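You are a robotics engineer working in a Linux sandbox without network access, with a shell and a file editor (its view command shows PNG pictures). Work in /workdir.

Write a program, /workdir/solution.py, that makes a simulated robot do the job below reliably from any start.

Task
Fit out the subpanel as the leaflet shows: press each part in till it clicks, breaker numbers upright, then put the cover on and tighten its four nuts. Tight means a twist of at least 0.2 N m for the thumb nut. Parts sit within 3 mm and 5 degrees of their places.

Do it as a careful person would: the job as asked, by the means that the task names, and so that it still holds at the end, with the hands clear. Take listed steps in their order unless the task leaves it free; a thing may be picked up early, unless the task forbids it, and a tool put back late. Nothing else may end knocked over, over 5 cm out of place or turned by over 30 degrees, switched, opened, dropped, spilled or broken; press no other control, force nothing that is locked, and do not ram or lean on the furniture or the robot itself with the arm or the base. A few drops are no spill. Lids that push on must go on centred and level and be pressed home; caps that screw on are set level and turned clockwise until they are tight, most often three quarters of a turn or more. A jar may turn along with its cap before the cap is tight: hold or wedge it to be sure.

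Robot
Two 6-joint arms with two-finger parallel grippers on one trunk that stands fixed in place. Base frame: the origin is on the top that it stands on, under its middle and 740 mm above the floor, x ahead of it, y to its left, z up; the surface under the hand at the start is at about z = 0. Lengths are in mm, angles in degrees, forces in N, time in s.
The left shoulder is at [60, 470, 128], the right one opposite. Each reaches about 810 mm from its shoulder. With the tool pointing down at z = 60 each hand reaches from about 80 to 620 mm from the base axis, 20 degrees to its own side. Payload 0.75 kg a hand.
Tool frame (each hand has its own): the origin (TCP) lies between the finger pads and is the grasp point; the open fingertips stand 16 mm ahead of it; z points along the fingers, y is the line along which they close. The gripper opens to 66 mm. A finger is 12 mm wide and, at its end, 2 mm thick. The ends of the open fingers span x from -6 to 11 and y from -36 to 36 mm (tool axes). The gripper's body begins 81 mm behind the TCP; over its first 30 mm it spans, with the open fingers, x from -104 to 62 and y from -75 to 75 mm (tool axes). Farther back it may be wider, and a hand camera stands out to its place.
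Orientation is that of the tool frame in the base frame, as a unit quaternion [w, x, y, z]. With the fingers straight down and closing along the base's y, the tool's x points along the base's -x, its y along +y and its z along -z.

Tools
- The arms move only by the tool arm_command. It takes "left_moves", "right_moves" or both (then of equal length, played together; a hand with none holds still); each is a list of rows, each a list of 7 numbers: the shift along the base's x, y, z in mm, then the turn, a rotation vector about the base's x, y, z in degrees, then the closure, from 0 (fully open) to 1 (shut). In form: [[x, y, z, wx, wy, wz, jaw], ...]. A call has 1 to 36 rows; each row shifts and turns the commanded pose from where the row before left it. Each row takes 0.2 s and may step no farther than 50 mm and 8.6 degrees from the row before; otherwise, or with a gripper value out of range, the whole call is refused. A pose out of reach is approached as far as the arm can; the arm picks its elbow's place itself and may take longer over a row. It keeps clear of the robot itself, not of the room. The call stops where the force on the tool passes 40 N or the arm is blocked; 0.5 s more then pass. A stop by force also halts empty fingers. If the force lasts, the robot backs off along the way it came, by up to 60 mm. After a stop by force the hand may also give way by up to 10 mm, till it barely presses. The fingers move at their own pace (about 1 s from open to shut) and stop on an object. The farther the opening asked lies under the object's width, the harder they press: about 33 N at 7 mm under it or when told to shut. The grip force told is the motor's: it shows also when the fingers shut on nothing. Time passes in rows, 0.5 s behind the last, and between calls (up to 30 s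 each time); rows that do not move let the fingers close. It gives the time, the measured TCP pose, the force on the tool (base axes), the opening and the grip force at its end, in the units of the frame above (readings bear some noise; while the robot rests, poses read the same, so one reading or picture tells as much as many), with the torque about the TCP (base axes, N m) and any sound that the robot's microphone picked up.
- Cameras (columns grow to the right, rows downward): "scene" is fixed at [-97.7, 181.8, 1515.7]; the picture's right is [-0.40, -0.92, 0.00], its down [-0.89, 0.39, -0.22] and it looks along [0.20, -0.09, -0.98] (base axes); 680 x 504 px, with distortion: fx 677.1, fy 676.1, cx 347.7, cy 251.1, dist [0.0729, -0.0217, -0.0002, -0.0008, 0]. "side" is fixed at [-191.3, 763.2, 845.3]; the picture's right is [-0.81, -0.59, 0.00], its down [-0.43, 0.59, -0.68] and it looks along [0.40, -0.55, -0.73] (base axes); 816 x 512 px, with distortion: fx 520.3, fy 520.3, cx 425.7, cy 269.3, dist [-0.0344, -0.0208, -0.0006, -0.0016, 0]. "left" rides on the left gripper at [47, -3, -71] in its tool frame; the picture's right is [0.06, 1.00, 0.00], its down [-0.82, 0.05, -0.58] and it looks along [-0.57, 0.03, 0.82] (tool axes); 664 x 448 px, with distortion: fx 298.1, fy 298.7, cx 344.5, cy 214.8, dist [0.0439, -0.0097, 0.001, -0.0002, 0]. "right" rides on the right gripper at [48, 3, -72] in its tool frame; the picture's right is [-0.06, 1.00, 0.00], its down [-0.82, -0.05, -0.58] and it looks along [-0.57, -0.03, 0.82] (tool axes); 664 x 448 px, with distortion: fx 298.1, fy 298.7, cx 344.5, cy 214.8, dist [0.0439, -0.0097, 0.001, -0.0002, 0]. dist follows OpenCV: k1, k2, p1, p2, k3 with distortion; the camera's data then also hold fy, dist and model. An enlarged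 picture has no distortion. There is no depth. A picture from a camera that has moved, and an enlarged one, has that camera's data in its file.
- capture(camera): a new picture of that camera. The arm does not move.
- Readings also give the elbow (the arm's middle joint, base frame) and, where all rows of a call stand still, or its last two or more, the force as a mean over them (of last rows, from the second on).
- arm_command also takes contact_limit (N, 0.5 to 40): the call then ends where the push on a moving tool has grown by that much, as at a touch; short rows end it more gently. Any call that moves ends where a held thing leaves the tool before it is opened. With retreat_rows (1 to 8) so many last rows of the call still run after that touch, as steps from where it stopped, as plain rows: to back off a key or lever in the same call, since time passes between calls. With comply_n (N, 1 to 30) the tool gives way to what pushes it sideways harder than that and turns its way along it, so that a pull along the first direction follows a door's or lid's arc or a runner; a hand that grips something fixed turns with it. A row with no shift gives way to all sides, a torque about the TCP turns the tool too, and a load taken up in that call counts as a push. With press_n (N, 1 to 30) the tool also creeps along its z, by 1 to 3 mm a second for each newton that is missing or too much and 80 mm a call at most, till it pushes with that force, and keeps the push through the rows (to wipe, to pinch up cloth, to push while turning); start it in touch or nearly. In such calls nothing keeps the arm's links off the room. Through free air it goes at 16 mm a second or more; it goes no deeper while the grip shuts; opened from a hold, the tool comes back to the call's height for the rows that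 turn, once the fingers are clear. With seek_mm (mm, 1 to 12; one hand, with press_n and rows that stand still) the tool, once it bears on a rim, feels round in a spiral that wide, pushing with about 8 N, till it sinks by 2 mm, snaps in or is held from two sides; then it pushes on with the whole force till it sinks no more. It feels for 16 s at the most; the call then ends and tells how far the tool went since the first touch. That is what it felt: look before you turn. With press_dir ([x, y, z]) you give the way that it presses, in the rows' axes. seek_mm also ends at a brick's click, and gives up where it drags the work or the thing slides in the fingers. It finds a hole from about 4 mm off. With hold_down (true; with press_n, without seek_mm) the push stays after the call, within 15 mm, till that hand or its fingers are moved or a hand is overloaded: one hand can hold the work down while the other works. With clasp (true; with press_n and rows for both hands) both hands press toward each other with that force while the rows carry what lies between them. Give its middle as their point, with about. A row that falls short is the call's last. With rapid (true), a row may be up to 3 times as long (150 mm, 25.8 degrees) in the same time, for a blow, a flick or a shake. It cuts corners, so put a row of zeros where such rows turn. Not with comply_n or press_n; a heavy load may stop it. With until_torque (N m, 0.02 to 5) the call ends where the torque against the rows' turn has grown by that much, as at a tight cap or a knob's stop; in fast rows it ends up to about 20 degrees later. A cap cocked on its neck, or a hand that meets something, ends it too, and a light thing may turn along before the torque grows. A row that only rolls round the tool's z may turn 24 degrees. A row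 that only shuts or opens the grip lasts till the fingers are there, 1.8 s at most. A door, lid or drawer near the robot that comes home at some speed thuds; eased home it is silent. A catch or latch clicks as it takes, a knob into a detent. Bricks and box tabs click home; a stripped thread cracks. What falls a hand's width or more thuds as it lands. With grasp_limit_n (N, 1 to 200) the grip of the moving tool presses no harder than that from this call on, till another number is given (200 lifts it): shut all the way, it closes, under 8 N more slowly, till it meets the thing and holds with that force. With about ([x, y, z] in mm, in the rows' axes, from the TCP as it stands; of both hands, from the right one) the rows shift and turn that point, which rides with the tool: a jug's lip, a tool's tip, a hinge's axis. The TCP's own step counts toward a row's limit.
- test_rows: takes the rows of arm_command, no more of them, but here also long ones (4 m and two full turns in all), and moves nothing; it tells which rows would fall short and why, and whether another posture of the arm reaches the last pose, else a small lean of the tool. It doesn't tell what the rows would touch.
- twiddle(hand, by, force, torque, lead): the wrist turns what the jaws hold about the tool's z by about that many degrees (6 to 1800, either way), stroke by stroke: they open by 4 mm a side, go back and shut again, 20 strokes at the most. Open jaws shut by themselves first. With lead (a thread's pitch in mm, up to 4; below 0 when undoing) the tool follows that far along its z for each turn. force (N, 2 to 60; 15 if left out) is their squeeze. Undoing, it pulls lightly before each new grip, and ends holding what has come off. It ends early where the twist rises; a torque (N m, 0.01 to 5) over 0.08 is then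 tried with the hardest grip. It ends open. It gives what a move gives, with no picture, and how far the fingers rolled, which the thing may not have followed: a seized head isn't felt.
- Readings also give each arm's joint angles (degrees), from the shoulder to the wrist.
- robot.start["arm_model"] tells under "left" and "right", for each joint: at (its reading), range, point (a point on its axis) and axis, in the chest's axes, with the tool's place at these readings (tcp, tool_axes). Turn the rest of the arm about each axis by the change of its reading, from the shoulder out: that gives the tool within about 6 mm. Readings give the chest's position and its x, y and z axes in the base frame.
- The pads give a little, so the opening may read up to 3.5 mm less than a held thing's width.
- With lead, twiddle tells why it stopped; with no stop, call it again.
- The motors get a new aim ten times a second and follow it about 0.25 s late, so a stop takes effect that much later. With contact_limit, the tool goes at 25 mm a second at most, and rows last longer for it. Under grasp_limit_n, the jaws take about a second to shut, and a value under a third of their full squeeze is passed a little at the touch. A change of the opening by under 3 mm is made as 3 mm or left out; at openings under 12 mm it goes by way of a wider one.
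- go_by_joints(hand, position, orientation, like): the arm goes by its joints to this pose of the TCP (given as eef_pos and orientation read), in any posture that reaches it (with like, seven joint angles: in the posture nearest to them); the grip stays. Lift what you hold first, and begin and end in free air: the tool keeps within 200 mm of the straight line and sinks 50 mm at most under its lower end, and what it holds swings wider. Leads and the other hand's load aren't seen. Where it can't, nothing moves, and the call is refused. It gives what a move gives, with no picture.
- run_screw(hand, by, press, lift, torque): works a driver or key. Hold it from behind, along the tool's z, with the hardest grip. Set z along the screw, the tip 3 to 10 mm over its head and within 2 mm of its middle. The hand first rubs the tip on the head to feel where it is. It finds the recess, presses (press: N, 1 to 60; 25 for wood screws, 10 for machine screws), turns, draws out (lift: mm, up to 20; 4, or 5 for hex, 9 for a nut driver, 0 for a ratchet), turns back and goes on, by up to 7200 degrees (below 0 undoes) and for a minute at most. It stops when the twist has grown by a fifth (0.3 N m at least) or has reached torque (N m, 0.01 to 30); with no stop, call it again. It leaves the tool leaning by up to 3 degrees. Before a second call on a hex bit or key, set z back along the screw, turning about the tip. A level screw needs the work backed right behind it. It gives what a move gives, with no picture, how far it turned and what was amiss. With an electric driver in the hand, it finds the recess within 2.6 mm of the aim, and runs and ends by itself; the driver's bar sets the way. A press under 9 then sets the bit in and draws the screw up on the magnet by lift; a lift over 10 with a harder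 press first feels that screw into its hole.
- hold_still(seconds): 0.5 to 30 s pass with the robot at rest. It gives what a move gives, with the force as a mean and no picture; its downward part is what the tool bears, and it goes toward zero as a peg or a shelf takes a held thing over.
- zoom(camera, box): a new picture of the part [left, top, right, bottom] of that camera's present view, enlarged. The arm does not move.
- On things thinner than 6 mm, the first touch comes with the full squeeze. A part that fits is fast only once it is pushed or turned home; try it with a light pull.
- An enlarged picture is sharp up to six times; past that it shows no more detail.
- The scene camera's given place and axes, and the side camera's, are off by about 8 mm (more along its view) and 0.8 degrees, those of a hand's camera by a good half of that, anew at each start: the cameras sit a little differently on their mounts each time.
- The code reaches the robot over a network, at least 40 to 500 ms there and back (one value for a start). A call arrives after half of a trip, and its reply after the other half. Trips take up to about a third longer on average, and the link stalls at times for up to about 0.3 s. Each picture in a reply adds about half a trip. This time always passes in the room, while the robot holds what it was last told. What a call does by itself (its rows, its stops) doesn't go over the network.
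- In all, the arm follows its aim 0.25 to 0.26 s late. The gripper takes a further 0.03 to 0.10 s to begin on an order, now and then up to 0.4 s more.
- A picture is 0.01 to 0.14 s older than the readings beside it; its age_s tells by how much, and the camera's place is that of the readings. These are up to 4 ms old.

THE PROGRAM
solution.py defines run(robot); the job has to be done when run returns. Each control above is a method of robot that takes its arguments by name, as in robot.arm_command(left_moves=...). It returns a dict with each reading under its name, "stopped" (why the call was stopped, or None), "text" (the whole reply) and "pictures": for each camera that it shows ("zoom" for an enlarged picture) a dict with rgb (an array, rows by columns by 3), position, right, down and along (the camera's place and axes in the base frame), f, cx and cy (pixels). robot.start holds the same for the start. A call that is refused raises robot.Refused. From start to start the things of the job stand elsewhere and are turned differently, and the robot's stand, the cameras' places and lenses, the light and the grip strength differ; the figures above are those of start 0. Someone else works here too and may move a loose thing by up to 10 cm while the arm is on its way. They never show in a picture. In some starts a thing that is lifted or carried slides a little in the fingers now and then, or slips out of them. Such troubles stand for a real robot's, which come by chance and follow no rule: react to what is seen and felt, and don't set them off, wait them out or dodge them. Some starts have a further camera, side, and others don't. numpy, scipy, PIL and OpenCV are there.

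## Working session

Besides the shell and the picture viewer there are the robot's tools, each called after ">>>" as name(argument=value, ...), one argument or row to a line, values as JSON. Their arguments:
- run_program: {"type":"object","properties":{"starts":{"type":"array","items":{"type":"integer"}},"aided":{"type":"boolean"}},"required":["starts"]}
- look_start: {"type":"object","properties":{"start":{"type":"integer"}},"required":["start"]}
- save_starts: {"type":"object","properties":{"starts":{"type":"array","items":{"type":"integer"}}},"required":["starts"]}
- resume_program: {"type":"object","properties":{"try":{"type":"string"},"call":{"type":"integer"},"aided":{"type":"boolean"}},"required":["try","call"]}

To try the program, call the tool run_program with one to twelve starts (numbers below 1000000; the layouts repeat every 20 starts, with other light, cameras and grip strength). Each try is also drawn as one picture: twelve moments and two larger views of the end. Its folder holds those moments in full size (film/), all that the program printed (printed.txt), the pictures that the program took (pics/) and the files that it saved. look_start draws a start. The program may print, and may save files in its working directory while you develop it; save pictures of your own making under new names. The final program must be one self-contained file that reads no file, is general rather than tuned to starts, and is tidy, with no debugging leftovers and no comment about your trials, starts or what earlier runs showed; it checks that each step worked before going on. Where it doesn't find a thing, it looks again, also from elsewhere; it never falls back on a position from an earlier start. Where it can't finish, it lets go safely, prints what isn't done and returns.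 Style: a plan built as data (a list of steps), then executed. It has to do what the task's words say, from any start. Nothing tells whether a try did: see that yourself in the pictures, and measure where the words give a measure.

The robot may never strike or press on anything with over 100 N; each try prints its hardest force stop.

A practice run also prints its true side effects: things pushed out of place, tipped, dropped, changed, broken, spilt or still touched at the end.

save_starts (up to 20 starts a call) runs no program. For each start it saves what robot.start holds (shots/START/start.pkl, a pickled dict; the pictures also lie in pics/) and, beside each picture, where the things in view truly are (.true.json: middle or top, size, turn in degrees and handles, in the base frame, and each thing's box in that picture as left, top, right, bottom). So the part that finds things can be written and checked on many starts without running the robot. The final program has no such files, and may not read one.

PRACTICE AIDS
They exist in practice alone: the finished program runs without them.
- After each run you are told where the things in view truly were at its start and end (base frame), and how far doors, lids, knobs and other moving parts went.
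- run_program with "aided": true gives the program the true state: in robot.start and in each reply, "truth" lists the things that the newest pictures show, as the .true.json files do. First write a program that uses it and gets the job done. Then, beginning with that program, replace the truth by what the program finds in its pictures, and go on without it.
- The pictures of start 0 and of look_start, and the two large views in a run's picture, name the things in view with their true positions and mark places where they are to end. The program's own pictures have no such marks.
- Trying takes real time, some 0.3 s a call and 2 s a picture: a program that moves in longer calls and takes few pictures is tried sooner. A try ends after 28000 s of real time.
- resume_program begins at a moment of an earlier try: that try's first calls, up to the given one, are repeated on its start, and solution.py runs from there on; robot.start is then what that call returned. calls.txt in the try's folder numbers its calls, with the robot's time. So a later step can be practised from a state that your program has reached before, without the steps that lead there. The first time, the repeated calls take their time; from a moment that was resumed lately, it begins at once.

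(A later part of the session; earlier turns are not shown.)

```bash
cd /workdir && cat src/c_find.py
```

```text
# ---------------------------------------------------------------- finding things

@lru_cache(None)
def top_view(kind):
    """The kind seen from above: the size of a cell, and for each height and colour the cells that show it."""
    points = kind.shape.points
    cell = max(2.0, np.ptp(points[:, :2], axis=0).max() / 50)
    n = int(np.linalg.norm(points[:, :2], axis=1).max() / cell) + 4
    x, y = (a.ravel() for a in np.mgrid[-n:n + 1, -n:n + 1] * cell)
    eye = np.array([0.01, 0.01, 1e4])
    depth, solid, _ = kind.shape.cast(eye, unit(np.c_[x, y, 0 * x] - eye))
    hit = np.isfinite(depth)
    keys = np.c_[np.round((eye[2] - depth[hit]) / (2 * cell)) * 2 * cell, kind.shape.colours[solid[hit]]]
    patches = []
    for key in np.unique(keys, axis=0):
        mask = np.zeros(len(x), np.float32)
        mask[hit] = (keys == key).all(1)
        if mask.sum() > 0.03 * hit.sum():
            patches.append((key[0], tone(key[1:]), mask.reshape(2 * n + 1, -1)))
    return cell, patches


def alike(tones, expected):
    """How like the expected tones the seen ones are, from 0 to 1."""
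    spread = (0.45, 0.2, 0.25) + np.abs(expected) * (0, 0.35, 0.35)
    return np.exp(-(((tones - expected) / spread) ** 2).sum(-1)).astype(np.float32)


def resembles(picture, points, expected):
    pixels = picture.pixels(points)
    return picture.inside(pixels) * alike(sample(picture.tones(1.2), pixels) - picture.tint, expected)


def suspects(pictures, kind, yaws):
    """The places on the table whose colours look most like the kind from above."""
    cell, patches = top_view(kind)
    n = len(patches[0][2]) // 2
    x, y = np.meshgrid(*(np.arange(low - n * cell, high + n * cell, cell) for low, high in TABLE.T), indexing="ij")
    whole = sum(mask for _, _, mask in patches)
    ring = cv2.dilate(whole, np.ones((7, 7))) - cv2.dilate(whole, np.ones((3, 3)))
    layers = []
    for z, colour, mask in patches:
        points = np.stack([x, y, z + 0 * x], -1)
        layer = np.max([resembles(picture, points, colour) for picture in pictures], 0)
        layer[~pictures[0].inside(pictures[0].pixels(points))] = 0.6 * (kind is LEAFLET)  # its top may be out of view
        share = np.sqrt(mask.sum()) / sum(np.sqrt(m.sum()) for _, _, m in patches)
        layers.append((layer, share * (mask / mask.sum() - 0.7 * ring / ring.sum())))
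    scores = np.array([sum(cv2.filter2D(layer, -1, cv2.warpAffine(mask, spin, mask.shape)) for layer, mask in layers)
                       for spin in (cv2.getRotationMatrix2D((n, n), yaw, 1) for yaw in yaws)])
    best = scores.max(0) * within(TABLE, np.dstack([x, y]))
    peaks = np.argwhere((best == cv2.dilate(best, np.ones((9, 9)))) & (best > 0.1))
    peaks = sorted(map(tuple, peaks), key=lambda p: -best[p])[:25]
    return [level(x[p], y[p], yaws[scores[:, p[0], p[1]].argmax()]) for p in peaks]


def measure(pictures, kind, T, spread, others=(), reaches=(8, 5, 3, 2), pivot=None):
    """Fits a thing that is near the pose T to the pictures: its pose and the share of its edges that are seen.
    spread is how far it may be off; without a pivot, along and about the base's axes through its middle."""
    pivot = inv(T) @ pose(apply(T, kind.shape.centre)) if pivot is None else pivot
    plain = fit(pictures, kind.shape, T, spread, others, reaches, pivot)[:2]
    if plain[1] > 0.7 or (kind.shape.glaring.tops == kind.shape.tops).all():
        return plain
    glaring = fit(pictures, kind.shape.glaring, T, spread, [(shape.glaring, U) for shape, U in others], reaches, pivot)[:2]
    return max(plain, glaring, key=lambda trial: trial[1])


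def slid(picture, kind, T, reach, others):
    """The pose, shifted level by up to reach mm to where the thing's edges agree best with the picture."""
    middle = apply(T, kind.shape.centre)
    ray = apply(sweep(picture, kind.shape, T, reach * picture.scale(T), others), kind.shape.centre) - picture.eye
    return shifted(T, *(picture.eye + ray * (middle - picture.eye)[2] / ray[2] - middle))


def footprint(shape, T):
    return cv2.convexHull(apply(T, shape.points)[:, :2].astype(np.float32))


def overlaps(shape, T, others):
    mine = footprint(shape, T)
    return any(cv2.intersectConvexConvex(mine, footprint(*other))[0] > 0.25 * cv2.contourArea(mine) for other in others)


def hue_match(picture, kind, T, others=()):
    """How well the colours of the thing's faces agree with the picture, from 0 to 1."""
    shape = kind.shape
    points, normals, solids = apply(T, shape.skin[0]), shape.skin[1] @ T[:3, :3].T, shape.skin[2]
    facing = (normals * unit(picture.eye - points)).sum(1) * picture.shows(points, [(shape, T), *others])
    likeness = np.max([resembles(picture, points, look.tones(solids, normals[:, 2])) for look in (shape, shape.glaring)], 0)
    matches, weights = [0.0], [1e-3]
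    for colour in np.unique(shape.colours, axis=0):
        mine = (shape.colours[solids] == colour).all(1) & (facing > 0.4)
        if mine.sum() > 3:
            matches.append(np.percentile(likeness[mine], 70))
            weights.append(np.sqrt(mine.sum()) * (0.2 + np.linalg.norm(tone(colour)[1:])))
    return np.average(matches, weights=weights)


def on_wood(picture, kind, T, others):
    """The share of a thing's surroundings in the picture that looks like the table, or like one of the others."""
    outline, scale = cv2.convexHull(picture.pixels(apply(T, kind.shape.points)).astype(np.float32))[:, 0], picture.scale(T)
    outward = np.array([(np.cos(a), np.sin(a)) for a in np.radians(range(0, 360, 10))])
    ring = outline[(outward @ outline.T).argmax(1)] + 7 * scale * outward
    ring = ring[picture.inside(ring) & np.isinf(trace(others, picture.eye, picture.rays(ring))[0])]
    yellowness = (sample(picture.tones(1.2), ring) - picture.tint - tone(WOOD))[:, 2] if len(ring) else np.zeros(1)
    return np.mean(np.abs(yellowness) < 0.12)


def in_view(picture, kind, T, others=()):
    """The share of a thing that lies in the picture and behind none of the others."""
    return picture.shows(apply(T, kind.shape.points[::len(kind.shape.points) // 60 + 1]), others).mean()


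def best_view(pictures, kind, T):
    return max(pictures, key=lambda picture: in_view(picture, kind, T) * picture.scale(T) ** 0.4)


def find(pictures, kind, others=(), count=1):
    """Up to count things of the kind that stand on the table, as (score, pose), the surest first."""
    step = 4 if top_view(kind)[0] > 2 else 12
    yaws = np.arange(-40, 41, step) if kind.faces_robot else np.arange(0, kind.period or 1, step)
    guesses = (T for T in suspects(pictures, kind, yaws)
               if not overlaps(kind.shape, T, others) and in_view(best_view(pictures, kind, T), kind, T, others) > 0.45)
    trials, found = [], []
    for guess in islice(guesses, count + 3):
        picture = best_view(pictures, kind, guess)
        first = int(np.clip(3 * top_view(kind)[0] * picture.scale(guess), 5, 24))
        for flip in (0, 180) if kind.period == 360 and not kind.faces_robot else (0,):
            T, score = measure([picture], kind, guess @ level(0, 0, flip), (10, 10, 1.5, 0.5, 0.5, 10), others,
                               (first, first * 2 // 3, 5, 3, 2, 2))
            score *= 1 if kind.faces_robot or kind is COVER else min(1.2 * on_wood(picture, kind, T, others), 1) ** 2
            trials.append((score * hue_match(picture, kind, T, others), level(T[0, 3], T[1, 3], yaw_of(T))))
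    for score, T in sorted(trials, key=lambda trial: -trial[0]):
        if not overlaps(kind.shape, T, [*others, *((kind.shape, place) for _, place in found)]):
            found.append((score, T))
    return found[:count]


@lru_cache(None)
def contours(kind):
    """Directions all round a thing, and for each 60 points on the edges that show from there: their places about
    the middle, their directions and the share of all edges that they stand for."""
    shape, z, found = kind.shape, np.linspace(-0.995, 0.995, 300), []
    views = np.c_[np.sqrt(1 - z * z)[:, None] * np.c_[np.cos(359 * z), np.sin(359 * z)], z]
    for eye in shape.centre + views * (150 + 2 * shape.radius):
        points, tangents, _ = shape.outline(eye)
        rays = unit(points - eye)
        across = np.cross(tangents, rays)
        sides = [shape.cast(eye, unit(points + side * unit(across) - eye)) for side in (0.6, -0.6)]
        steps = np.subtract(*(np.c_[np.minimum(depth, 1e4) / 4, normal, shape.colours[solid]] for depth, solid, normal in sides))
        open_to_view = shape.cast(eye, rays)[0] > np.linalg.norm(points - eye, axis=1) - 0.3
        shown = np.flatnonzero(open_to_view & (np.linalg.norm(steps, axis=1) > 1))
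        some = shown[np.linspace(0, len(shown) - 1, 60).astype(int)]
        found.append((points[some] - shape.centre, tangents[some], np.linalg.norm(across[some], axis=1) * len(shown) / len(points)))
    return views, *map(np.array, zip(*found))


def lines(tones):
    """For each of twelve directions, the pixels that lie on an edge across it."""
    dx, dy = (cv2.Sobel(tones, -1, *order, scale=1 / 8) for order in ((1, 0), (0, 1)))
    y, x = np.mgrid[-5:6, -5:6]
    for a, b in np.float32([(np.cos(angle), np.sin(angle)) for angle in np.radians(range(0, 180, 15))]):
        along = np.exp(-(a * x + b * y) ** 2 / 0.5 - (a * y - b * x) ** 2 / 12)
        slope, aslant = (np.sqrt(cv2.filter2D(steps, -1, along / along.sum()) ** 2 @ np.ones(3, np.float32))
                         for steps in (a * dx + b * dy, a * dy - b * dx))
        flanks = [cv2.warpAffine(slope, np.float32([[1, 0, by * a], [0, 1, by * b]]), slope.shape[::-1]) for by in (1, -1, 3, -3)]
        ridge = (slope >= np.maximum(*flanks[:2])) & (slope > 0.006 + 0.35 * sum(flanks[2:])) & (aslant < 0.27 * slope + 0.002)
        line = cv2.connectedComponents(np.uint8(ridge))[1]
        yield ridge & (np.bincount(line.ravel(), np.minimum(slope, 0.05).ravel())[line] > 0.22)


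class Survey:
    """Tells, for every second pixel of a picture, how well a scene explains it. If there is an earlier picture
    of the same view, with the scene as it was then, it stands in for the scene wherever that is unchanged."""

    def __init__(self, picture, scene, earlier=None, then=()):
        seen = picture.tones(1.2)[::2, ::2]
        self.picture, self.scene, self.seen = picture, scene, seen - picture.tint
        self.rays = picture.rays(np.indices(seen.shape[:2])[::-1].transpose(1, 2, 0) * 2.0)
        depth, expected = trace(scene + picture.hand, picture.eye, self.rays.reshape(-1, 3))
        self.depth = np.minimum(depth.reshape(seen.shape[:2]), picture.eye[2] / np.maximum(-self.rays[..., 2], 0.05))
        self.expected = np.float32(expected.reshape(seen.shape))
        shade = np.clip(self.seen - self.expected, (-0.4, 0, 0), 0)
        self.explained = cv2.dilate(alike(self.seen, self.expected + shade), np.ones((3, 3)))
        high = (picture.eye[2] + self.rays[..., 2] * self.depth > 140).astype(np.uint8)
        self.open = cv2.dilate(high, np.ones((9, 9) if picture.hand else (3, 3))) == 0
        if earlier:
            moved = ~np.isclose(trace(then, picture.eye, self.rays.reshape(-1, 3))[0], depth).reshape(seen.shape[:2])
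            change = seen - earlier.tones(1.2)[::2, ::2]
            same = np.exp(-(((change - np.median(change, axis=(0, 1))) / 0.1) ** 2).sum(-1))
            self.explained = np.where(cv2.dilate(moved.astype(np.uint8), np.ones((7, 7))), self.explained,
                                      np.maximum(same, 0.5 * self.explained))

    @cached_property
    def to_lines(self):
        """For each direction and pixel, how far away the nearest edge is that the scene does not account for."""
        drawn = cv2.GaussianBlur(cv2.resize(self.expected, self.picture.size), (0, 0), 1.2)
        return np.array([cv2.distanceTransform(np.uint8(~seen) | cv2.dilate(np.uint8(known), np.ones((7, 7))), cv2.DIST_L2, 3)
                         for seen, known in zip(lines(self.picture.tones(0.7)), lines(drawn))])

    def cells(self, pixels):
        return tuple(np.clip(pixels[..., 1 - i] / 2 + 0.5, 0, size - 1).astype(int) for i, size in enumerate(self.depth.shape))

    def confirms(self, kind, T):
        """Whether the picture looks as it should where it shows a thing of the scene."""
        points = apply(T, kind.shape.skin[0])
        points = points[self.picture.shows(points, self.scene)]
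        return len(points) < 20 or sample(self.explained, self.picture.pixels(points) / 2).mean() > 0.55

    @lru_cache(4)
    def evidence(self, kind):
        """For each pixel and each solid of the kind: how much better that solid explains it than the scene does."""
        solids = np.arange(len(kind.shape.colours))
        likeness = np.max([alike(self.seen[:, :, None], look.tones(solids, 0 * solids + upward))
                           for look, upward in ((kind.shape, 0.2), (kind.shape, 1), (kind.shape.glaring, 1))], 0)
        return np.log((likeness + 0.12) / (self.explained[..., None] + 0.12)).astype(np.float32)

    def sees(self, turns, middles, points):
        """Where these points about a thing's middle show, for each of many poses, and whether they do."""
        cloud = middles[..., None, :] + points @ turns.swapaxes(-1, -2)
        pixels = self.picture.pixels(cloud)
        near = np.sqrt((cloud - self.picture.eye) ** 2 @ np.ones(3)) < self.depth[self.cells(pixels)] + 4
        return pixels, near & self.picture.inside(pixels)

    def coloured(self, kind, turns, middles):
        """The evidence of the colours for each of many poses of a thing that is not in the scene."""
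        points, normals, solids = (column[::4] for column in kind.shape.skin)
        pixels, shown = self.sees(turns, middles, points - kind.shape.centre)
        facing = np.maximum((unit(self.picture.eye - middles)[..., None, :] @ turns @ normals.T)[..., 0, :], 0)
        return (shown * facing * self.evidence(kind)[(*self.cells(pixels), solids)]).mean(-1)

    def outlined(self, kind, turns, middles, blur):
        """The evidence of the edges, whatever their tones, that lie within about blur pixels of the thing's."""
        views, points, tangents, shares = contours(kind)
        view = ((self.picture.eye - middles)[..., None, :] @ turns @ views.T)[..., 0, :].argmax(-1)
        pixels, shown = self.sees(turns, middles, points[view])
        along = self.sees(turns, middles, points[view] + tangents[view])[0] - pixels
        direction = np.round(np.arctan2(-along[..., 0], along[..., 1]) * 12 / np.pi).astype(int) % 12
        x, y = np.moveaxis(np.clip(pixels + 0.5, 0, self.picture.size - 1).astype(int), -1, 0)
        return (shown * shares[view] * (1 / (1 + (self.to_lines[direction, y, x] / blur) ** 2) - 0.3)).mean(-1)

    def strangers(self, kind):
        """The patches on the table that the scene does not explain and that have the kind's colours: (strength, place)."""
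        places = self.picture.eye + self.rays * (self.depth - kind.shape.size[2] / 3)[..., None]
        size = kind.shape.radius * self.picture.focal[0] / np.median(self.depth) / 2
        large = np.bincount(kind.shape.skin[2], minlength=len(kind.shape.colours)) > 40
        strength = self.open * within(TABLE, places) * np.maximum(self.evidence(kind)[..., large].max(-1), 0)
        strength = cv2.GaussianBlur(strength, (0, 0), 0.45 * size, borderType=cv2.BORDER_CONSTANT)
        peaks = (strength == cv2.dilate(strength, np.ones((int(size) + 3,) * 2))) & (strength > 0.15)
        return list(zip(strength[peaks], places[peaks]))


def resting_poses(surveys, kind, place):
    """The likeliest poses of a thing that lies on the scene near the place, flat or leaning. From each face down
    and each turn, random steps climb toward a pose that covers the evidence and lies low."""
    shape, random = kind.shape, np.random.default_rng(0)
    inner, scale = (shape.skin[0] - shape.centre)[::2], np.mean([survey.picture.scale(pose(place)) for survey in surveys])
    relief = Relief(surveys[0].scene, place + 3 * shape.radius * np.array([[-1], [1]]))
    faces = [(0, 0, 0), (90, 0, 0), (180, 0, 0), (-90, 0, 0), (0, 90, 0), (0, -90, 0)]
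    faces = faces[:1] if kind is COVER else faces if kind.period == 360 else faces[:3] + faces[5:] * bool(kind.period)
    leans = np.repeat([False, True], [8 * len(faces), 32 * len(faces)])
    turns = np.array([turn(random.normal(size=3) * lean * (6 if kind is COVER else 25)) @ turn(0, 0, 45 * i) @ turn(faces[i // 8 % len(faces)])
                      for i, lean in enumerate(leans)])
    middles = np.tile(place, (len(turns), 1))
    for count, spread in enumerate(np.geomspace(1, 0.02, 28)):
        steps = random.normal(size=(len(turns), 20, 6)) * spread * np.r_[[0.35 * shape.radius] * 3, 16, 16, 20]
        steps *= random.random(steps.shape) < 0.7
        steps[:, 0], steps[~leans, :, 3:5] = 0, 0
        turns = Rotation.from_rotvec(steps[..., 3:].reshape(-1, 3), degrees=True).as_matrix().reshape(-1, 20, 3, 3) @ turns[:, None]
        middles, play = middles[:, None] + steps[..., :3], 4 * leans[:, None] * (count > 10)
        lifts = relief.lift(middles[:, :, None] + inner @ turns.swapaxes(2, 3) * (0.85, 0.85, 1))
        middles[..., 2] += lifts - np.clip(lifts, -play, play)
        merits = np.mean([survey.outlined(kind, turns, middles, 1.2 + 0.15 * spread * shape.radius * scale)
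                          + 0.5 * survey.coloured(kind, turns, middles) for survey in surveys], 0)
        merits += 0.01 * ~leans[:, None] - 0.03 * middles[..., 2] / shape.radius
        rows = np.argsort(-merits.max(1))[:len(turns) // 2 + 6 if count in (4, 9, 14) else None]
        best = rows, merits.argmax(1)[rows]
        turns, middles, leans = turns[best], middles[best], leans[rows]
    poses = [pose(middle, R) @ pose(-shape.centre) for middle, R in zip(middles, turns)]
    return [T for i, T in enumerate(poses) if all(differ(kind, T, other) for other in poses[:i])]


def differ(kind, A, B):
    """Whether two poses of a thing are clearly not the same."""
    marks = np.eye(3)[0 if kind.period else 2:] * kind.shape.radius + kind.shape.centre
    twins = [B, B @ level(0, 0, 180)] if kind.period == 180 else [B]
    return all(np.abs(apply(A, marks) - apply(twin, marks)).max() > 0.35 * kind.shape.radius for twin in twins)


def unrest(kind, T, others):
    """How far a thing would drop from a pose, by falling and by toppling a little."""
    middle = apply(T, kind.shape.centre)
    tilts = np.array([turn(8 * x, 8 * y, 0) for x, y in product((0, 1, -1), repeat=2)])
    cloud = middle + (apply(T, kind.shape.points) - middle) @ tilts.swapaxes(1, 2) * (0.95, 0.95, 1)
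    lifts = Relief(others, cloud.reshape(-1, 3)).lift(cloud)
    return max(-lifts[0], 0), lifts[0] - lifts.min()


def scatter(seen, expected):
    """How much the seen tones vary within the patches that are each expected to be of one tone."""
    patch = np.unique(np.round(expected / 0.04), axis=0, return_inverse=True)[1].ravel()
    means = np.array([np.bincount(patch, channel) for channel in seen.T]).T / np.bincount(patch)[:, None]
    return np.linalg.norm(seen - means[patch], axis=1).mean()


def gains(picture, kind, poses, others):
    """For each of these poses: how much more evenly the picture falls into patches with the thing there than without."""
    place = np.median([apply(T, kind.shape.centre) for T in poses], axis=0)
    window = np.mgrid[-1.6:1.6:90j, -1.6:1.6:90j].reshape(2, -1).T * kind.shape.radius * picture.scale(pose(place))
    pixels = np.clip(picture.pixels(place) + window, 0, picture.size - 1)
    rays, seen = picture.rays(pixels), sample(picture.tones(0.7), pixels)
    depth, behind = trace([*others, *picture.hand], picture.eye, rays)
    fronts = (trace([(kind.shape, T)], picture.eye, rays) for T in poses)
    return scatter(seen, behind) - np.array([scatter(seen, np.where((near < depth)[:, None], tones + 10, behind))
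                                             for near, tones in fronts])


def identify(pictures, kind, place, others, doubts=()):
    """How a thing lies that is near the place, from close pictures of it, or None if it is not there.
    doubts are poses that it was taken to have when something did not work."""
    surveys, twins = [Survey(picture, others) for picture in pictures], [T for shape, T in others if shape is kind.shape]
    poses = [T for T in resting_poses(surveys, kind, place)[:8] if all(differ(kind, T, twin) for twin in twins)]
    evenness, trials = np.mean([gains(picture, kind, poses, others) for picture in pictures], 0), []
    for T, gain in zip(poses, evenness):
        parts = kind, T[:3, :3], apply(T, kind.shape.centre)
        outline, colour = np.mean([(survey.outlined(*parts, 1.5), survey.coloured(*parts)) for survey in surveys], axis=0)
        edges, hue = np.mean([(measure([picture], kind, T, (1, 1, 0.5, 0.1, 0.1, 0.3), others, (6, 4, 3, 2))[1],
                               hue_match(picture, kind, T, others)) for picture in pictures], axis=0)
        fall, topple = unrest(kind, T, others)
        merit = outline + 0.5 * colour
        trials.append((merit, outline > 0.03, T))
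        FEATURES.append((T, outline, colour, edges, hue, gain, fall, topple, merit))  #DBG
    _, real, T = max(trials, key=lambda trial: trial[0])
    LOG("identify", kind.name, real, np.array(max(FEATURES[-len(trials):], key=lambda f: f[-1])[1:]))  #DBG
    return T if real else None


FEATURES = []  #DBG
```

```bash
cd /workdir && cat src/f_job.py
```

```text
# ---------------------------------------------------------------- the job

CRUISE = 185.0
TIGHT = 0.27  # N m
STOCK = {COVER: 1, LEAFLET: 1, DOUBLE_BREAKER: 1, RED_BREAKER: 3, BLUE_BREAKER: 2, YELLOW_BREAKER: 1,
         GROUND_BAR: 1, BUSHING: 3, LUG_COVER: 2, NEUTRAL_BAR: 1, NUT: 4}
VIEWPOINTS = [(-20, 60, 210, -30, (0, 0)), (-60, 110, 140, -80, (0, 8)), (20, 100, 130, -130, (10, 0)),
              (10, 60, 150, -175, (-10, -8)), (-20, 30, 130, -90, (-12, 0)), (-70, 60, 135, -20, (10, 10)),
              (-10, 30, 140, 30, (0, -10))]  # over the panel, for the left hand: x, y, z, turn, lean


@dataclass
class Load:
    """A thing in a hand."""
    thing: Thing
    hold: Hold
    held: np.ndarray  # its pose in the tool's frame
    clicks: int  # that the arm had heard before
    bias: np.ndarray = field(default_factory=lambda: np.eye(4))  # how far off the camera's fit of that pose lies
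    score: float = 0.0  # of that fit
    rims: list = field(default_factory=list)  # the offsets from its seat at which it did not go in

    @property
    def arm(self):
        return self.hold.arm

    @property
    def pose(self):
        return self.arm.tool @ self.held

    @property
    def point(self):
        return self.held[:3, 3]

    @property
    def clicked(self):
        return self.arm.clicks > self.clicks

    @property
    def offset(self):
        """The offset from its seat at which it is now likeliest to go in."""
        spots = np.mgrid[-4:4.1:0.25, -4:4.1:0.25].reshape(2, -1).T
        chances = [1 - 0.45 * np.exp(-((spots - rim) ** 2).sum(1) / 2) for rim in self.rims]
        return spots[np.prod([np.exp(-(spots ** 2).sum(1) / 4), *chances], axis=0).argmax()]

    def tool_for(self, place, *shift):
        return shifted(place @ inv(self.held), *(shift or (0, 0, 0)))

    def seen(self, picture, others, spread):
        """The thing's pose in the tool's frame as the picture has it, and the share of its edges seen. spread is
        along and about the pads' own axes: across, along the closing line and down."""
        closing, down = self.hold.grasp[:3, 1], -self.hold.pose[2, :3]
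        pads = pose(apply(self.hold.grasp, PADS), square([np.cross(closing, down), closing, down]))
        T, score = measure([picture], self.thing.kind, self.pose @ self.bias, spread, others, (14, 10, 6, 4, 3, 2), pads)
        return inv(self.arm.tool) @ T, score


class Job:
    def __init__(self, robot):
        self.robot, self.arms = robot, [Arm(robot, "left"), Arm(robot, "right")]
        self.things, self.panel, self.load = [], None, None
        self.placed, self.misses = {}, []
        self.scene_fix, self.first_pictures, self.first_scene = np.eye(4), [], []
        columns = [(*arm.chain.shoulder[:2], radius, 0, top, BLACK, 0) for arm in self.arms
                   for radius, top in ((108, 22), (68, 200))]
        mast = np.array([(x - 0.34 * (z - 110), y, z) for z in (110, 600) for y in (-38, 38) for x in (-38, 38)])
        self.frame = [(Shape([(mast, BLACK, 0)], columns + [(0, 0, 54, 0, 58, GREY, 0), (0, 0, 45, 0, 135, BLACK, 0)], 10), np.eye(4))]

    def scene(self, but=None):
        return [(thing.kind.shape, thing.pose) for thing in self.things if thing is not but and not thing.lost]

    def ways(self, thing):
        return Ways(thing, self.arms, self.scene(thing) + self.frame, self.misses)

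    def park(self, arm, far=False):
        spot = level(60, 730 * arm.sign, 90 * arm.sign, 330) if far else level(330, 500 * arm.sign, 0, 280)
        arm.travel(spot @ DOWN, 280)

    def use(self, arm):
        for other in self.arms:
            if other is not arm and other.sign * other.tool[1, 3] < 400:
                self.park(other)

    # -------- getting ready

    def overview(self):
        """The scene camera's whole view and enlarged parts of it, with the arms out of the way."""
        for arm in self.arms:
            arm.jaw = OPEN
            self.park(arm)
            self.park(arm, far=True)
        whole = Picture(self.robot.capture(camera="scene")["pictures"]["scene"])
        points = whole.pixels(np.array([(x, y, 30) for x, y in product(*np.linspace(*TABLE, 20).T)]))
        pictures, size = [whole], whole.size / 2.6
        for corner in np.mgrid[0:1:3j, 0:1:3j].reshape(2, -1).T * (whole.size - size):
            if (np.abs(points - corner - size / 2) < 0.4 * size).all(1).any():
                reply = self.robot.zoom(camera="scene", box=np.r_[corner, corner + size].round().astype(int).tolist())
                pictures.append(Picture(reply["pictures"]["zoom"]))
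        for picture in pictures:
            picture.place = self.scene_fix @ picture.place
        for arm in self.arms:
            self.park(arm)
        return pictures

    def align_scene(self, pictures):
        """Corrects the scene camera's given place so that it sees the panel where the hands do."""
        picture, true = best_view(pictures, PANEL, self.panel.pose), self.panel.pose
        T = sweep(picture, PANEL.shape, true, 0.035 * picture.focal[0], rolls=(-1.5, 0, 1.5))
        T, score, _ = fit([picture], PANEL.shape, T, (8, 8, 12, 0.8, 0.8, 0.8), pivot=inv(true) @ pose(picture.eye), prior=true)
        LOG("align", score, six(true @ inv(T)))  #DBG
        if score > 0.4:
            self.scene_fix = true @ inv(T) @ self.scene_fix
            for picture in pictures:
                picture.place = true @ inv(T) @ picture.place

    def view_panel(self, arm, reach):
        """A view of the panel for calibrating the arm, or None."""
        picture, others = arm.look(), self.scene(self.panel)
        T = sweep(picture, PANEL.shape, self.panel.pose, reach, others, (-6, -3, 0, 3, 6))
        T, score, covariance = fit([picture], PANEL.shape, T, (20, 20, 20, 5, 5, 5), others, (16, 12, 8, 5, 3, 2))
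        LOG("view", arm.side, round(score, 2), six(T))  #DBG
        return (arm, arm.q, inv(picture.place) @ T, covariance) if score > 0.5 else None

    def get_ready(self):
        """Finds the panel, calibrates both arms and their cameras on it, and takes stock of the parts."""
        backdrops, views = {}, []
        for arm in self.arms:
            arm.reset(shifted(arm.tool, 0, 0, 20))
            arm.travel(level(300, 380 * arm.sign, 0, 260) @ DOWN, 260)
            backdrops[arm] = [self.robot.start["pictures"][arm.side]["rgb"], arm.look().rgb]
        pictures = self.overview()
        self.things = [Thing(PANEL, T, True) for score, T in find(pictures, PANEL) if score > 0.2]
        if not self.things:
            raise Failed("the panel is not in sight")
        self.panel = self.things[0]
        for arm in self.arms:
            for x, y, z, yaw, lean in VIEWPOINTS:
                place = level(x, y * arm.sign, yaw * arm.sign, z) @ pose(rotation=turn(lean[0] * arm.sign, lean[1], 0))
                arm.travel(arm.leaned(self.panel.pose @ place @ DOWN), 0)
                if arm in backdrops:
                    arm.find_mount(backdrops.pop(arm))
                first = not any(view[0] is arm for view in views)
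                views += filter(None, [self.view_panel(arm, 90 if first else 45)])
                if first and views:
                    self.panel.pose = calibrate(self.arms, views, self.panel.pose)
            if sum(view[0] is arm for view in views) < 4:
                raise Failed(f"the {arm.side} camera does not show the panel well enough")
            self.panel.pose = calibrate(self.arms, views, self.panel.pose)
            self.park(arm)
        self.align_scene(pictures)
        self.take_stock(pictures)

    def take_stock(self, pictures):
        """Finds the things on the table, the plainest first. A part that does not show is noted as lost."""
        missing = dict(STOCK)
        for least, kind in product((0.45, 0.15), STOCK):
            found = find(pictures, kind, self.scene(), missing[kind]) if missing[kind] else []
            LOG("stock", kind.name, [(round(float(s), 2), six(T)[[0, 1, 5]].round(1).tolist()) for s, T in found]) if found else 0  #DBG
            found = [Thing(kind, T, kind is LEAFLET) for score, T in found if score > least]
            self.things += found
            missing[kind] -= len(found)
        self.things += [Thing(kind, self.panel.pose, lost=True) for kind in STOCK if kind is not LEAFLET for _ in range(missing[kind])]
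        self.first_pictures, self.first_scene = pictures, self.scene() + self.frame

    # -------- finding things again

    def close_views(self, point, others, most=3):
        """Pictures of a point among these other things, from different sides, by the nearer hand."""
        arm, views = min(self.arms, key=lambda arm: np.linalg.norm(arm.chain.shoulder - point)), {}
        ahead, back = np.degrees(np.arctan2(*(point - arm.chain.shoulder)[1::-1])), np.array([-25, 0, max(105, 135 - point[2])])
        for yaw, lean in product(range(-120, 121, 30), ((0, 0), (0, 20), (0, -20), (20, 0), (-20, 0))):
            view = arm.leaned(level(*point[:2], ahead + yaw, point[2]) @ DOWN @ pose(rotation=turn(*lean, 0)) @ pose(-back), back)
            view = shifted(view, 0, 0, max(120 - view[2, 3], 0))
            eye = (view @ arm.mount)[:3, 3]
            if yaw not in views and trace(others, eye, unit(point - eye)[None])[0] > np.linalg.norm(point - eye) - 8 \
                    and arm.joints(view) is not None and room(view, OPEN, others) > 12:
                views[yaw] = view
        self.use(arm)
        arm.jaw, views, pictures = OPEN, list(views.values()), []
        for i in np.linspace(0, len(views) - 1, min(most, len(views))).round().astype(int):
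            arm.travel(views[i], 0 if pictures else CRUISE)
            pictures.append(arm.look())
        return pictures

    def inspect(self, thing, guesses):
        """Looks closely whether a thing has about one of these poses, which are at one place; if so, notes its pose."""
        kind, others = thing.kind, self.scene(thing) + self.frame
        pictures = self.close_views(apply(guesses[0], kind.shape.centre), others)
        T = identify(pictures, kind, guesses, others, thing.doubts) if pictures else None
        thing.lost = T is None
        if not thing.lost:
            thing.pose = T
            thing.pose = level(*apply(T, (0, 0, kind.grip))[:2], yaw_of(T)) if thing.stands else T
            LOG("found", apply(T, kind.shape.centre), T[:3, 2], T[:3, 0], thing.stands)  #DBG
        return not thing.lost

    def leads(self, thing, pictures):
        """Where a lost thing may be, the likeliest first; each lead is a list of poses at one place."""
        def strange(surveys, most):
            patches = sorted(((*patch, survey) for survey in surveys for patch in survey.strangers(kind)), key=lambda p: -p[0])
            fresh = (patch for patch in patches if all(np.linalg.norm(patch[1] - other) > kind.shape.radius for other in tried))
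            for strength, place, survey in islice(fresh, most):
                tried.append(place)
                LOG("lead", kind.name, strength, place)  #DBG
                guesses = resting_poses([survey], kind, place, False, 8)
                yield sharpened([survey.picture for survey in surveys], kind, guesses, scene) if kind is COVER else guesses

        kind, scene, tried = thing.kind, self.scene() + self.frame, []
        yield from strange([Survey(picture, scene, earlier, self.first_scene)
                            for picture, earlier in zip(pictures[1:], self.first_pictures[1:])], 3)
        yield [thing.pose]
        yield from ([T, T @ level(0, 0, 180)] for score, T in find(pictures, kind, self.scene(), 2) if score > 0.1)
        spots = np.mgrid[60:600:165, -560:600:160, 80:81].reshape(3, -1).T
        for spot in sorted(spots, key=lambda spot: np.linalg.norm(spot - thing.pose[:3, 3])):
            yield from strange([Survey(picture, scene) for picture in self.close_views(spot, scene, 2)], 1)

    def look_again(self, needed):
        """Checks that the loose things are where they were, and searches for those that are not: once at least,
        and each time for the kind that is needed."""
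        pictures = self.overview()
        surveys = {picture: Survey(picture, self.scene() + self.frame, earlier, self.first_scene)
                   for picture, earlier in zip(pictures, self.first_pictures)}
        for thing in self.things:
            if not thing.fitted and not thing.lost:
                thing.lost = not surveys[best_view(pictures, thing.kind, thing.pose)].confirms(thing.kind, thing.pose)
        LOG("lost", [thing.kind.name for thing in self.wanted(needed)])  #DBG
        for thing in sorted(self.wanted(needed), key=lambda thing: -thing.kind.shape.radius):
            thing.sought = not any(self.inspect(thing, guesses) for guesses in self.leads(thing, pictures))

    def wanted(self, needed):
        return [thing for thing in self.things if thing.lost and (thing.kind is needed or not thing.sought)]

    def stand_up(self, thing):
        """Takes a thing from where it has fallen and stands it upright on a free place, in as many carries as that takes."""
        for count in range(5):
            ways = self.ways(thing)
            holds = count and ways.righting(thing.pose, True) or ways.righting(thing.pose)
            if not holds:
                thing.doubt()
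                raise Failed(f"the fingers can't get at the {thing.kind.name}")
            LOG("righting", thing.kind.name, holds[0].arm.side, [(round(h.cost, 1), fallen(h.pose), h.width, h.tool[:3, 3].round(), h.tool[:3, 2]) for h in holds])  #DBG
            self.put_down(self.pick(thing, holds[0]), holds[1].pose)
            if not self.inspect(thing, [thing.pose]):
                raise Failed(f"the {thing.kind.name} is not where it was put")
            if thing.stands:
                return
        raise Failed(f"the {thing.kind.name} does not stand up")

    def tidy_up(self, needed):
        """Finds what is lost and stands up what has fallen. The cover is taken as it lies."""
        if self.wanted(needed):
            self.look_again(needed)
        fell = [thing for thing in self.things if not (thing.fitted or thing.lost or thing.stands or thing.kind is COVER)]
        for thing in sorted(fell, key=lambda thing: -apply(thing.pose, thing.kind.shape.centre)[2]):
            self.stand_up(thing)

    # -------- picking and putting down

    def spot(self, arm, thing):
        """Measures a thing that is to be picked with the hand's camera."""
        picture, kind, others, old = arm.look(), thing.kind, self.scene(thing), thing.pose
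        spread = (8, 8, 0.7, 0.3, 0.3, 8 if kind.period or fallen(old) == 1 else 0.01)
        T, score = measure([picture], kind, old, spread, others, (18, 12, 8, 5, 3, 2))
        if score < 0.6:
            T, score = max((T, score), measure([picture], kind, slid(picture, kind, old, 15, others), spread, others,
                                               (12, 8, 5, 3, 2, 2)), key=lambda trial: trial[1])
        LOG("spot", kind.name, score, hue_match(picture, kind, T, others), gap(old, T))  #DBG
< truncated lines 270-317 >
....period else 0.01

    def check_load(self, load):
        """Looks whether the thing has slid in the fingers."""
        seen, score = load.seen(load.arm.look(), self.scene(load.thing), self.play(load.thing.kind))
        held, points = seen @ inv(load.bias), load.thing.kind.shape.points
        moved = np.linalg.norm(apply(held, points) - apply(load.held, points), axis=1).max()
        LOG("hold", load.thing.kind.name, score, moved, six(inv(load.held) @ held))  #DBG
        if score > 0.45 and moved > np.interp(min(score, load.score), (0.6, 0.8), (3.6, 1.2)):
            load.held = held

    def carry(self, load, place, height):
        """Takes a load to this height over the place."""
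        shape = load.thing.kind.shape
        load.arm.glide(load.tool_for(place, 0, 0, height), self.scene(load.thing),
                       [apply(load.held, shape.points[::3]), apply(load.held, shape.skin[0])])
        self.check_load(load)

    def put_down(self, load, place):
        arm, thing, points = load.arm, load.thing, load.thing.kind.shape.points
        self.carry(load, place, 20)
        for height, speed in ((7, 10), (-2, 5)):
            arm.slide(load.tool_for(place, 0, 0, height), speed=speed, free=False)
        height = apply(load.pose, points)[:, 2].min()
        LOG("put", six(load.pose), height, arm.force)  #DBG
        if height > 1.5:
            arm.push(3, apply(load.held, thing.kind.shape.centre))
            height = apply(load.pose, points)[:, 2].min()
        arm.push(0, load.point)
        if height > 8:
            self.misses.append(load.tool_for(place))
            raise Failed(f"something lies where the {thing.kind.name} was to be put")
        middle = apply(place, thing.kind.shape.centre)
        thing.pose = level(*apply(load.pose, thing.kind.shape.centre)[:2], gap(place, load.pose)[5], middle[2]) @ pose(-middle) @ place
        arm.grip(load.hold.width + 12)
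        self.load = None
        arm.rise(45, speed=20)

    def let_go(self):
        """Puts down what a hand still holds and takes both hands up. Returns whether that worked."""
        for _ in range(3):
            try:
                load = self.load
                if load and load.arm.holding:
                    load.arm.push(0, load.point)
                    load.arm.rise(25, speed=10, free=False)
                    ways = self.ways(load.thing)
                    tilts = sorted(stances(load.hold.grasp), key=lambda stance: (stance[1], abs(stance[0])))
                    self.put_down(load, next((end for tilt, _ in tilts for end in ways.landings(load.hold, tilt)), load.hold).pose)
                    load.thing.doubt()
                elif load:
                    load.thing.pose, load.thing.lost, self.load = load.pose, True, None
                for arm in self.arms:
                    if arm.tool[2, 3] < CRUISE - 5:
                        arm.push(0, (0, 0, 0))
                        arm.grip(max(arm.jaw, arm.opening + 10))
                    if arm.tool[2, 3] < CRUISE - 5 or not arm.aim_known:
                        arm.rise(max(CRUISE - arm.tool[2, 3], 10), speed=20, free=False)
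                return True
            except Failed as reason:
                print(f"while letting go: {reason}")
        return False

    def fetch(self, kind, seat):
        """Takes a thing of the kind into a hand that reaches the seat; returns it and the pose that it is to have."""
        things = [thing for thing in self.things if thing.kind is kind and not thing.fitted and not thing.lost]
        if not things:
            raise Failed(f"no {kind.name} in sight")
        for _ in range(4):
            hop = route([self.ways(thing) for thing in things], seat)
            if not hop:
                self.stand_up(things[0])
                continue
            thing, start, end, last = hop
            LOG("route", kind.name, start.arm.side, last, "tilt", np.degrees(np.arccos(-0.99999 * start.tool[2, 2])), start.cost, end.cost, six(start.pose)[[0, 1, 5]], six(end.pose)[[0, 1, 5]])  #DBG
            load = self.pick(thing, start)
            if last:
                return load, end.pose
            self.put_down(load, end.pose)
            things = [thing]
        raise Failed(f"the {kind.name} can't be brought to its place")

    # -------- fitting

    def bring(self, step):
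        """Brings a thing into the step's seat; returns the load and that seat."""
        load, seat = self.fetch(step.kind, self.panel.pose @ step.seat)
        self.carry(load, shifted(seat, *step.beside, 0), step.kind.entry + 20)
        if any(step.beside):
            load.arm.slide(load.tool_for(seat, *step.beside, step.kind.entry + 11), speed=10)
        self.lower_in(load, seat)
        return load, seat

    def leave(self, step, load, seat):
        load.thing.pose, load.thing.fitted = seat, True
        self.load, self.placed[step] = None, load

    def lower_in(self, load, seat):
        """Lowers a load into its seat. If it comes to sit on a rim, tries again round about."""
        arm, kind = load.arm, load.thing.kind
        within = (0.8, 0.8, 3, 0.6, 0.6, 0.25) if kind is COVER else (0.8, 0.8, 3, 1.2, 1.2, 0.8 if kind.period else 5)
        while len(load.rims) < 22:
            tool, offset = load.tool_for(seat), load.offset
            if np.abs(gap(tool, arm.placed(arm.needed(tool)))).max() > 2.5 or room(tool, kind.width + 2, self.scene(load.thing)) < -1:
                raise Failed(f"the {kind.name} has slid too far in the fingers")
            arm.slide(load.tool_for(seat, *offset, kind.entry + 6), speed=8)
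            arm.settle(load.tool_for(seat, *offset, kind.entry + 5), within, load.point, 4)
            above = gap(seat, load.pose)[:2]
            arm.slide(load.tool_for(seat, *offset, kind.entry - 3), speed=4, free=False)
            height = load.pose[2, 3] - seat[2, 3]
            for newtons in (4, 6, 8, 8, 8, 8):
                arm.push(newtons, load.point)
                before, height = height, load.pose[2, 3] - seat[2, 3]
                LOG("lower", newtons, gap(seat, load.pose), arm.force, offset)  #DBG
                if height < 1.5 or before - height < 0.5 and newtons == 8:
                    break
            if load.clicked or height + min(load.bias[2, 3], 0) < kind.sunk:
                return
            load.rims.append(above)
            self.back_out(load, seat)
        raise Failed(f"the {kind.name} does not go into its place")

    def back_out(self, load, seat):
        """Lifts a load off the rim of its seat."""
        x, y, height = gap(seat, load.pose)[:3]
        load.rims.append((x, y))
        load.arm.push(0, load.point)
        load.arm.rise(load.thing.kind.entry + 14 - height, speed=8)
        self.check_load(load)

    @staticmethod
    def press(load, point, forces):
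        """Presses harder and harder till the thing clicks or the hand slides down it; returns whether either happened."""
        arm, start, gain = load.arm, load.arm.tool[2, 3], 1.0
        for newtons in forces:
            if load.clicked or arm.tool[2, 3] < start - 4.5:
                break
            stopped = arm.push(gain * newtons, point)
            LOG("press", newtons, gain, arm.tool[2, 3] - start, arm.force, load.clicked)  #DBG
            if stopped:
                break
            gain = np.clip(gain * newtons / max(arm.force[2], 1), 0.75, 1.15)
        gave = arm.tool[2, 3] < start - 4.5
        arm.push(0, point)
        return load.clicked or gave

    def press_on_top(self, load):
        """Presses a thing that sits in its place with the fingertips."""
        arm, kind, tips = load.arm, load.thing.kind, pose((3.5, 0, TIP))
        on_top = pose(load.thing.pose[:3, 3] + (0, 0, kind.top), (load.thing.pose @ load.hold.grasp)[:3, :3]) @ inv(tips)
        arm.travel(shifted(on_top, 0, 0, 16), 0 if np.linalg.norm(gap(arm.tool, on_top)[:2]) < 20 else CRUISE)
        arm.grip(kind.straddle)
        arm.slide(shifted(on_top, 0, 0, 9), speed=8)
        arm.settle(shifted(on_top, 0, 0, 8), (1.3, 1.3, 3, 3, 3, 5), tips[:3, 3], 3)
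        arm.slide(shifted(on_top, 0, 0, -3), speed=4, free=False)
        self.press(load, tips[:3, 3], (20, 30, 37, 44))

    def press_in(self, step):
        """Sets a part in and presses till it clicks: with the holding fingers first, then on its top."""
        if step not in self.placed:
            load, seat = self.bring(step)
            for _ in range(2):
                if self.press(load, load.point, (19, 28, 35)):
                    break
                self.back_out(load, seat)
                self.lower_in(load, seat)
            self.leave(step, load, seat)
            load.arm.push(0, load.point)
            load.arm.grip(step.kind.width + 10)
        load = self.placed[step]
        for _ in range(2):
            if not load.clicked:
                self.press_on_top(load)
        load.arm.rise(45, speed=15)
        if not load.clicked:
            self.take_back(step)
            raise Failed(f"the {step.kind.name} did not click")

    def take_back(self, step):
        """Counts a thing that has not taken in its place as loose again."""
        thing = self.placed.pop(step).thing
        thing.fitted, thing.lost = False, True

    def lay_on(self, step):
        load, seat = self.bring(step)
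        self.leave(step, load, seat)
        load.arm.push(0, load.point)
        load.arm.grip(step.kind.width + 12)
        load.arm.rise(45, speed=15)

    # -------- nuts

    def free_spins(self, load, seat):
        """How far the hand can turn about the stud with its hold on the nut: clockwise and the other way."""
        ends, others = [], self.scene(load.thing) + self.frame
        for direction in (-10, 10):
            spin, roll = 0, load.arm.needed(seat @ load.hold.grasp)[5]
            while abs(spin) < 300:
                tools = [seat @ level(0, 0, spin + direction, z) @ load.hold.grasp for z in (0, NUT.entry)]
                readings = [load.arm.joints(tool) for tool in tools]
                if any(q is None or abs(q[5]) > 160 or abs(q[5] - roll) > 40 for q in readings) \
                        or room(tools[0], NUT.width + 12, others, False) < 3:
                    break
                spin, roll = spin + direction, readings[0][5]
            ends.append(spin)
        return ends

    def swing(self, load, seat, start, end, height, sink=0.0, slow=False, **options):
        """Turns the hand about the stud from one spin to another, with the nut at this height over its seat."""
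        shares = np.linspace(0, 1, int(abs(end - start) / 20) + 2)[1:]
        path = [load.arm.needed(seat @ level(0, 0, start + s * (end - start), height - s * sink) @ load.hold.grasp)
                for s in shares]
        return load.arm.follow(path, 20, spin=7.8 if slow or load.hold.grasp[2, 2] > -0.999 else 22, **options)

    def nut_height(self, step):
        """Measures how far over its seat a nut on its stud is."""
        load = self.placed[step]
        arm, seat, picture, others = load.arm, load.thing.pose, load.arm.look(), self.scene(load.thing)
        T, score = max((measure([picture], NUT, shifted(seat, 0, 0, height), (0.4, 0.4, 2, 0.1, 0.1, 0.01), others)
                        for height in (0.5, 3.5, 6.5)), key=lambda trial: trial[1])
        LOG("nut", score, gap(seat, T)[:3], "hand", gap(seat, arm.tool @ inv(load.hold.grasp))[:3])  #DBG
        if score < 0.35:
            if arm.tool[2, 3] > (seat @ load.hold.grasp)[2, 3] + 20:
                self.take_back(step)
            raise Failed("the thumb nut does not show on its stud")
        return T[2, 3] - seat[2, 3]

    def start_nut(self, step):
        """Sets a nut on its stud and turns it till the thread holds it against a light pull."""
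        load, seat = self.bring(step)
        arm = load.arm
        for _ in range(4):
            low = self.free_spins(load, seat)[0]
            arm.push(0, load.point)
            self.swing(load, seat, 0, low, load.pose[2, 3] - seat[2, 3], 1.5, free=False)
            seat, height = seat @ level(0, 0, low), load.pose[2, 3]
            arm.push(2, load.point, (0, 0, 1))
            LOG("pull", load.pose[2, 3] - height, arm.force)  #DBG
            if load.pose[2, 3] < height + 1.2:
                self.leave(step, load, seat)
                return arm.push(0, load.point)
            arm.rise(12, speed=8)
            seat = seat @ level(0, 0, self.free_spins(load, seat)[1] / 2)
            arm.travel(load.tool_for(seat, 0, 0, NUT.entry + 12), 0)
            self.check_load(load)
            self.lower_in(load, seat)
        raise Failed("the thumb nut does not take the thread")

    def screw_on(self, step):
        """Runs a nut down stroke by stroke. It is tight once it is down and a new stroke meets the twist at once."""
        at_nut = step not in self.placed
        if at_nut:
            self.start_nut(step)
        load = self.placed[step]
        arm, seat, height, stops = load.arm, load.thing.pose, 7.0, 0
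        low, high = self.free_spins(load, seat)
        LOG("spins", low, high)  #DBG
        stroke = min(high - low, 270)
        for count in range(int(3600 / max(stroke, 50))):
            if at_nut:
                arm.grip(NUT.width + 12)
                self.swing(load, seat, high - stroke if count else 0, high, height)
            else:
                above = seat @ level(0, 0, high, 28) @ load.hold.grasp
                self.use(arm)
                arm.jaw = NUT.width + 14
                arm.travel(above, 0 if np.linalg.norm(gap(arm.tool, above)[:2]) < 20 else CRUISE)
                arm.settle(above, (2, 2, 4, 3, 3, 9), (0, 0, TIP), 2)
            if not at_nut or count % round(270 / stroke) == 0:
                height = self.nut_height(step)
            hold = seat @ level(0, 0, high, height) @ load.hold.grasp
            if not at_nut:
                arm.slide(hold, speed=8)
            arm.settle(hold, (2, 2, 2, 3, 3, 9), (0, 0, TIP), 2)
            arm.grip(0)
            if not -4 < arm.opening - NUT.width < 3:
                raise Failed("the fingers missed the thumb nut")
            sink = np.clip(height, 0, PITCH * stroke / 360)
            stopped = self.swing(load, seat, high, high - stroke, height, sink, height < 2, free=False, until_torque=TIGHT)
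            turned = (20 - yaw_of(arm.tool @ inv(hold))) % 360 - 20
            LOG("stroke", count, height, turned, stopped, arm.reply[arm.side + "_moment"], arm.opening)  #DBG
            height, at_nut, stops = height - sink, not stopped, stops + bool(stopped)
            if stopped:
                arm.grip(NUT.width + 14)
                arm.rise(28, speed=12)
                if "torque" in stopped and turned < 70 and self.nut_height(step) < 2.5:
                    return arm.rise(30)
            if stops == 5:
                break
        raise Failed("the thumb nut does not get tight")
```

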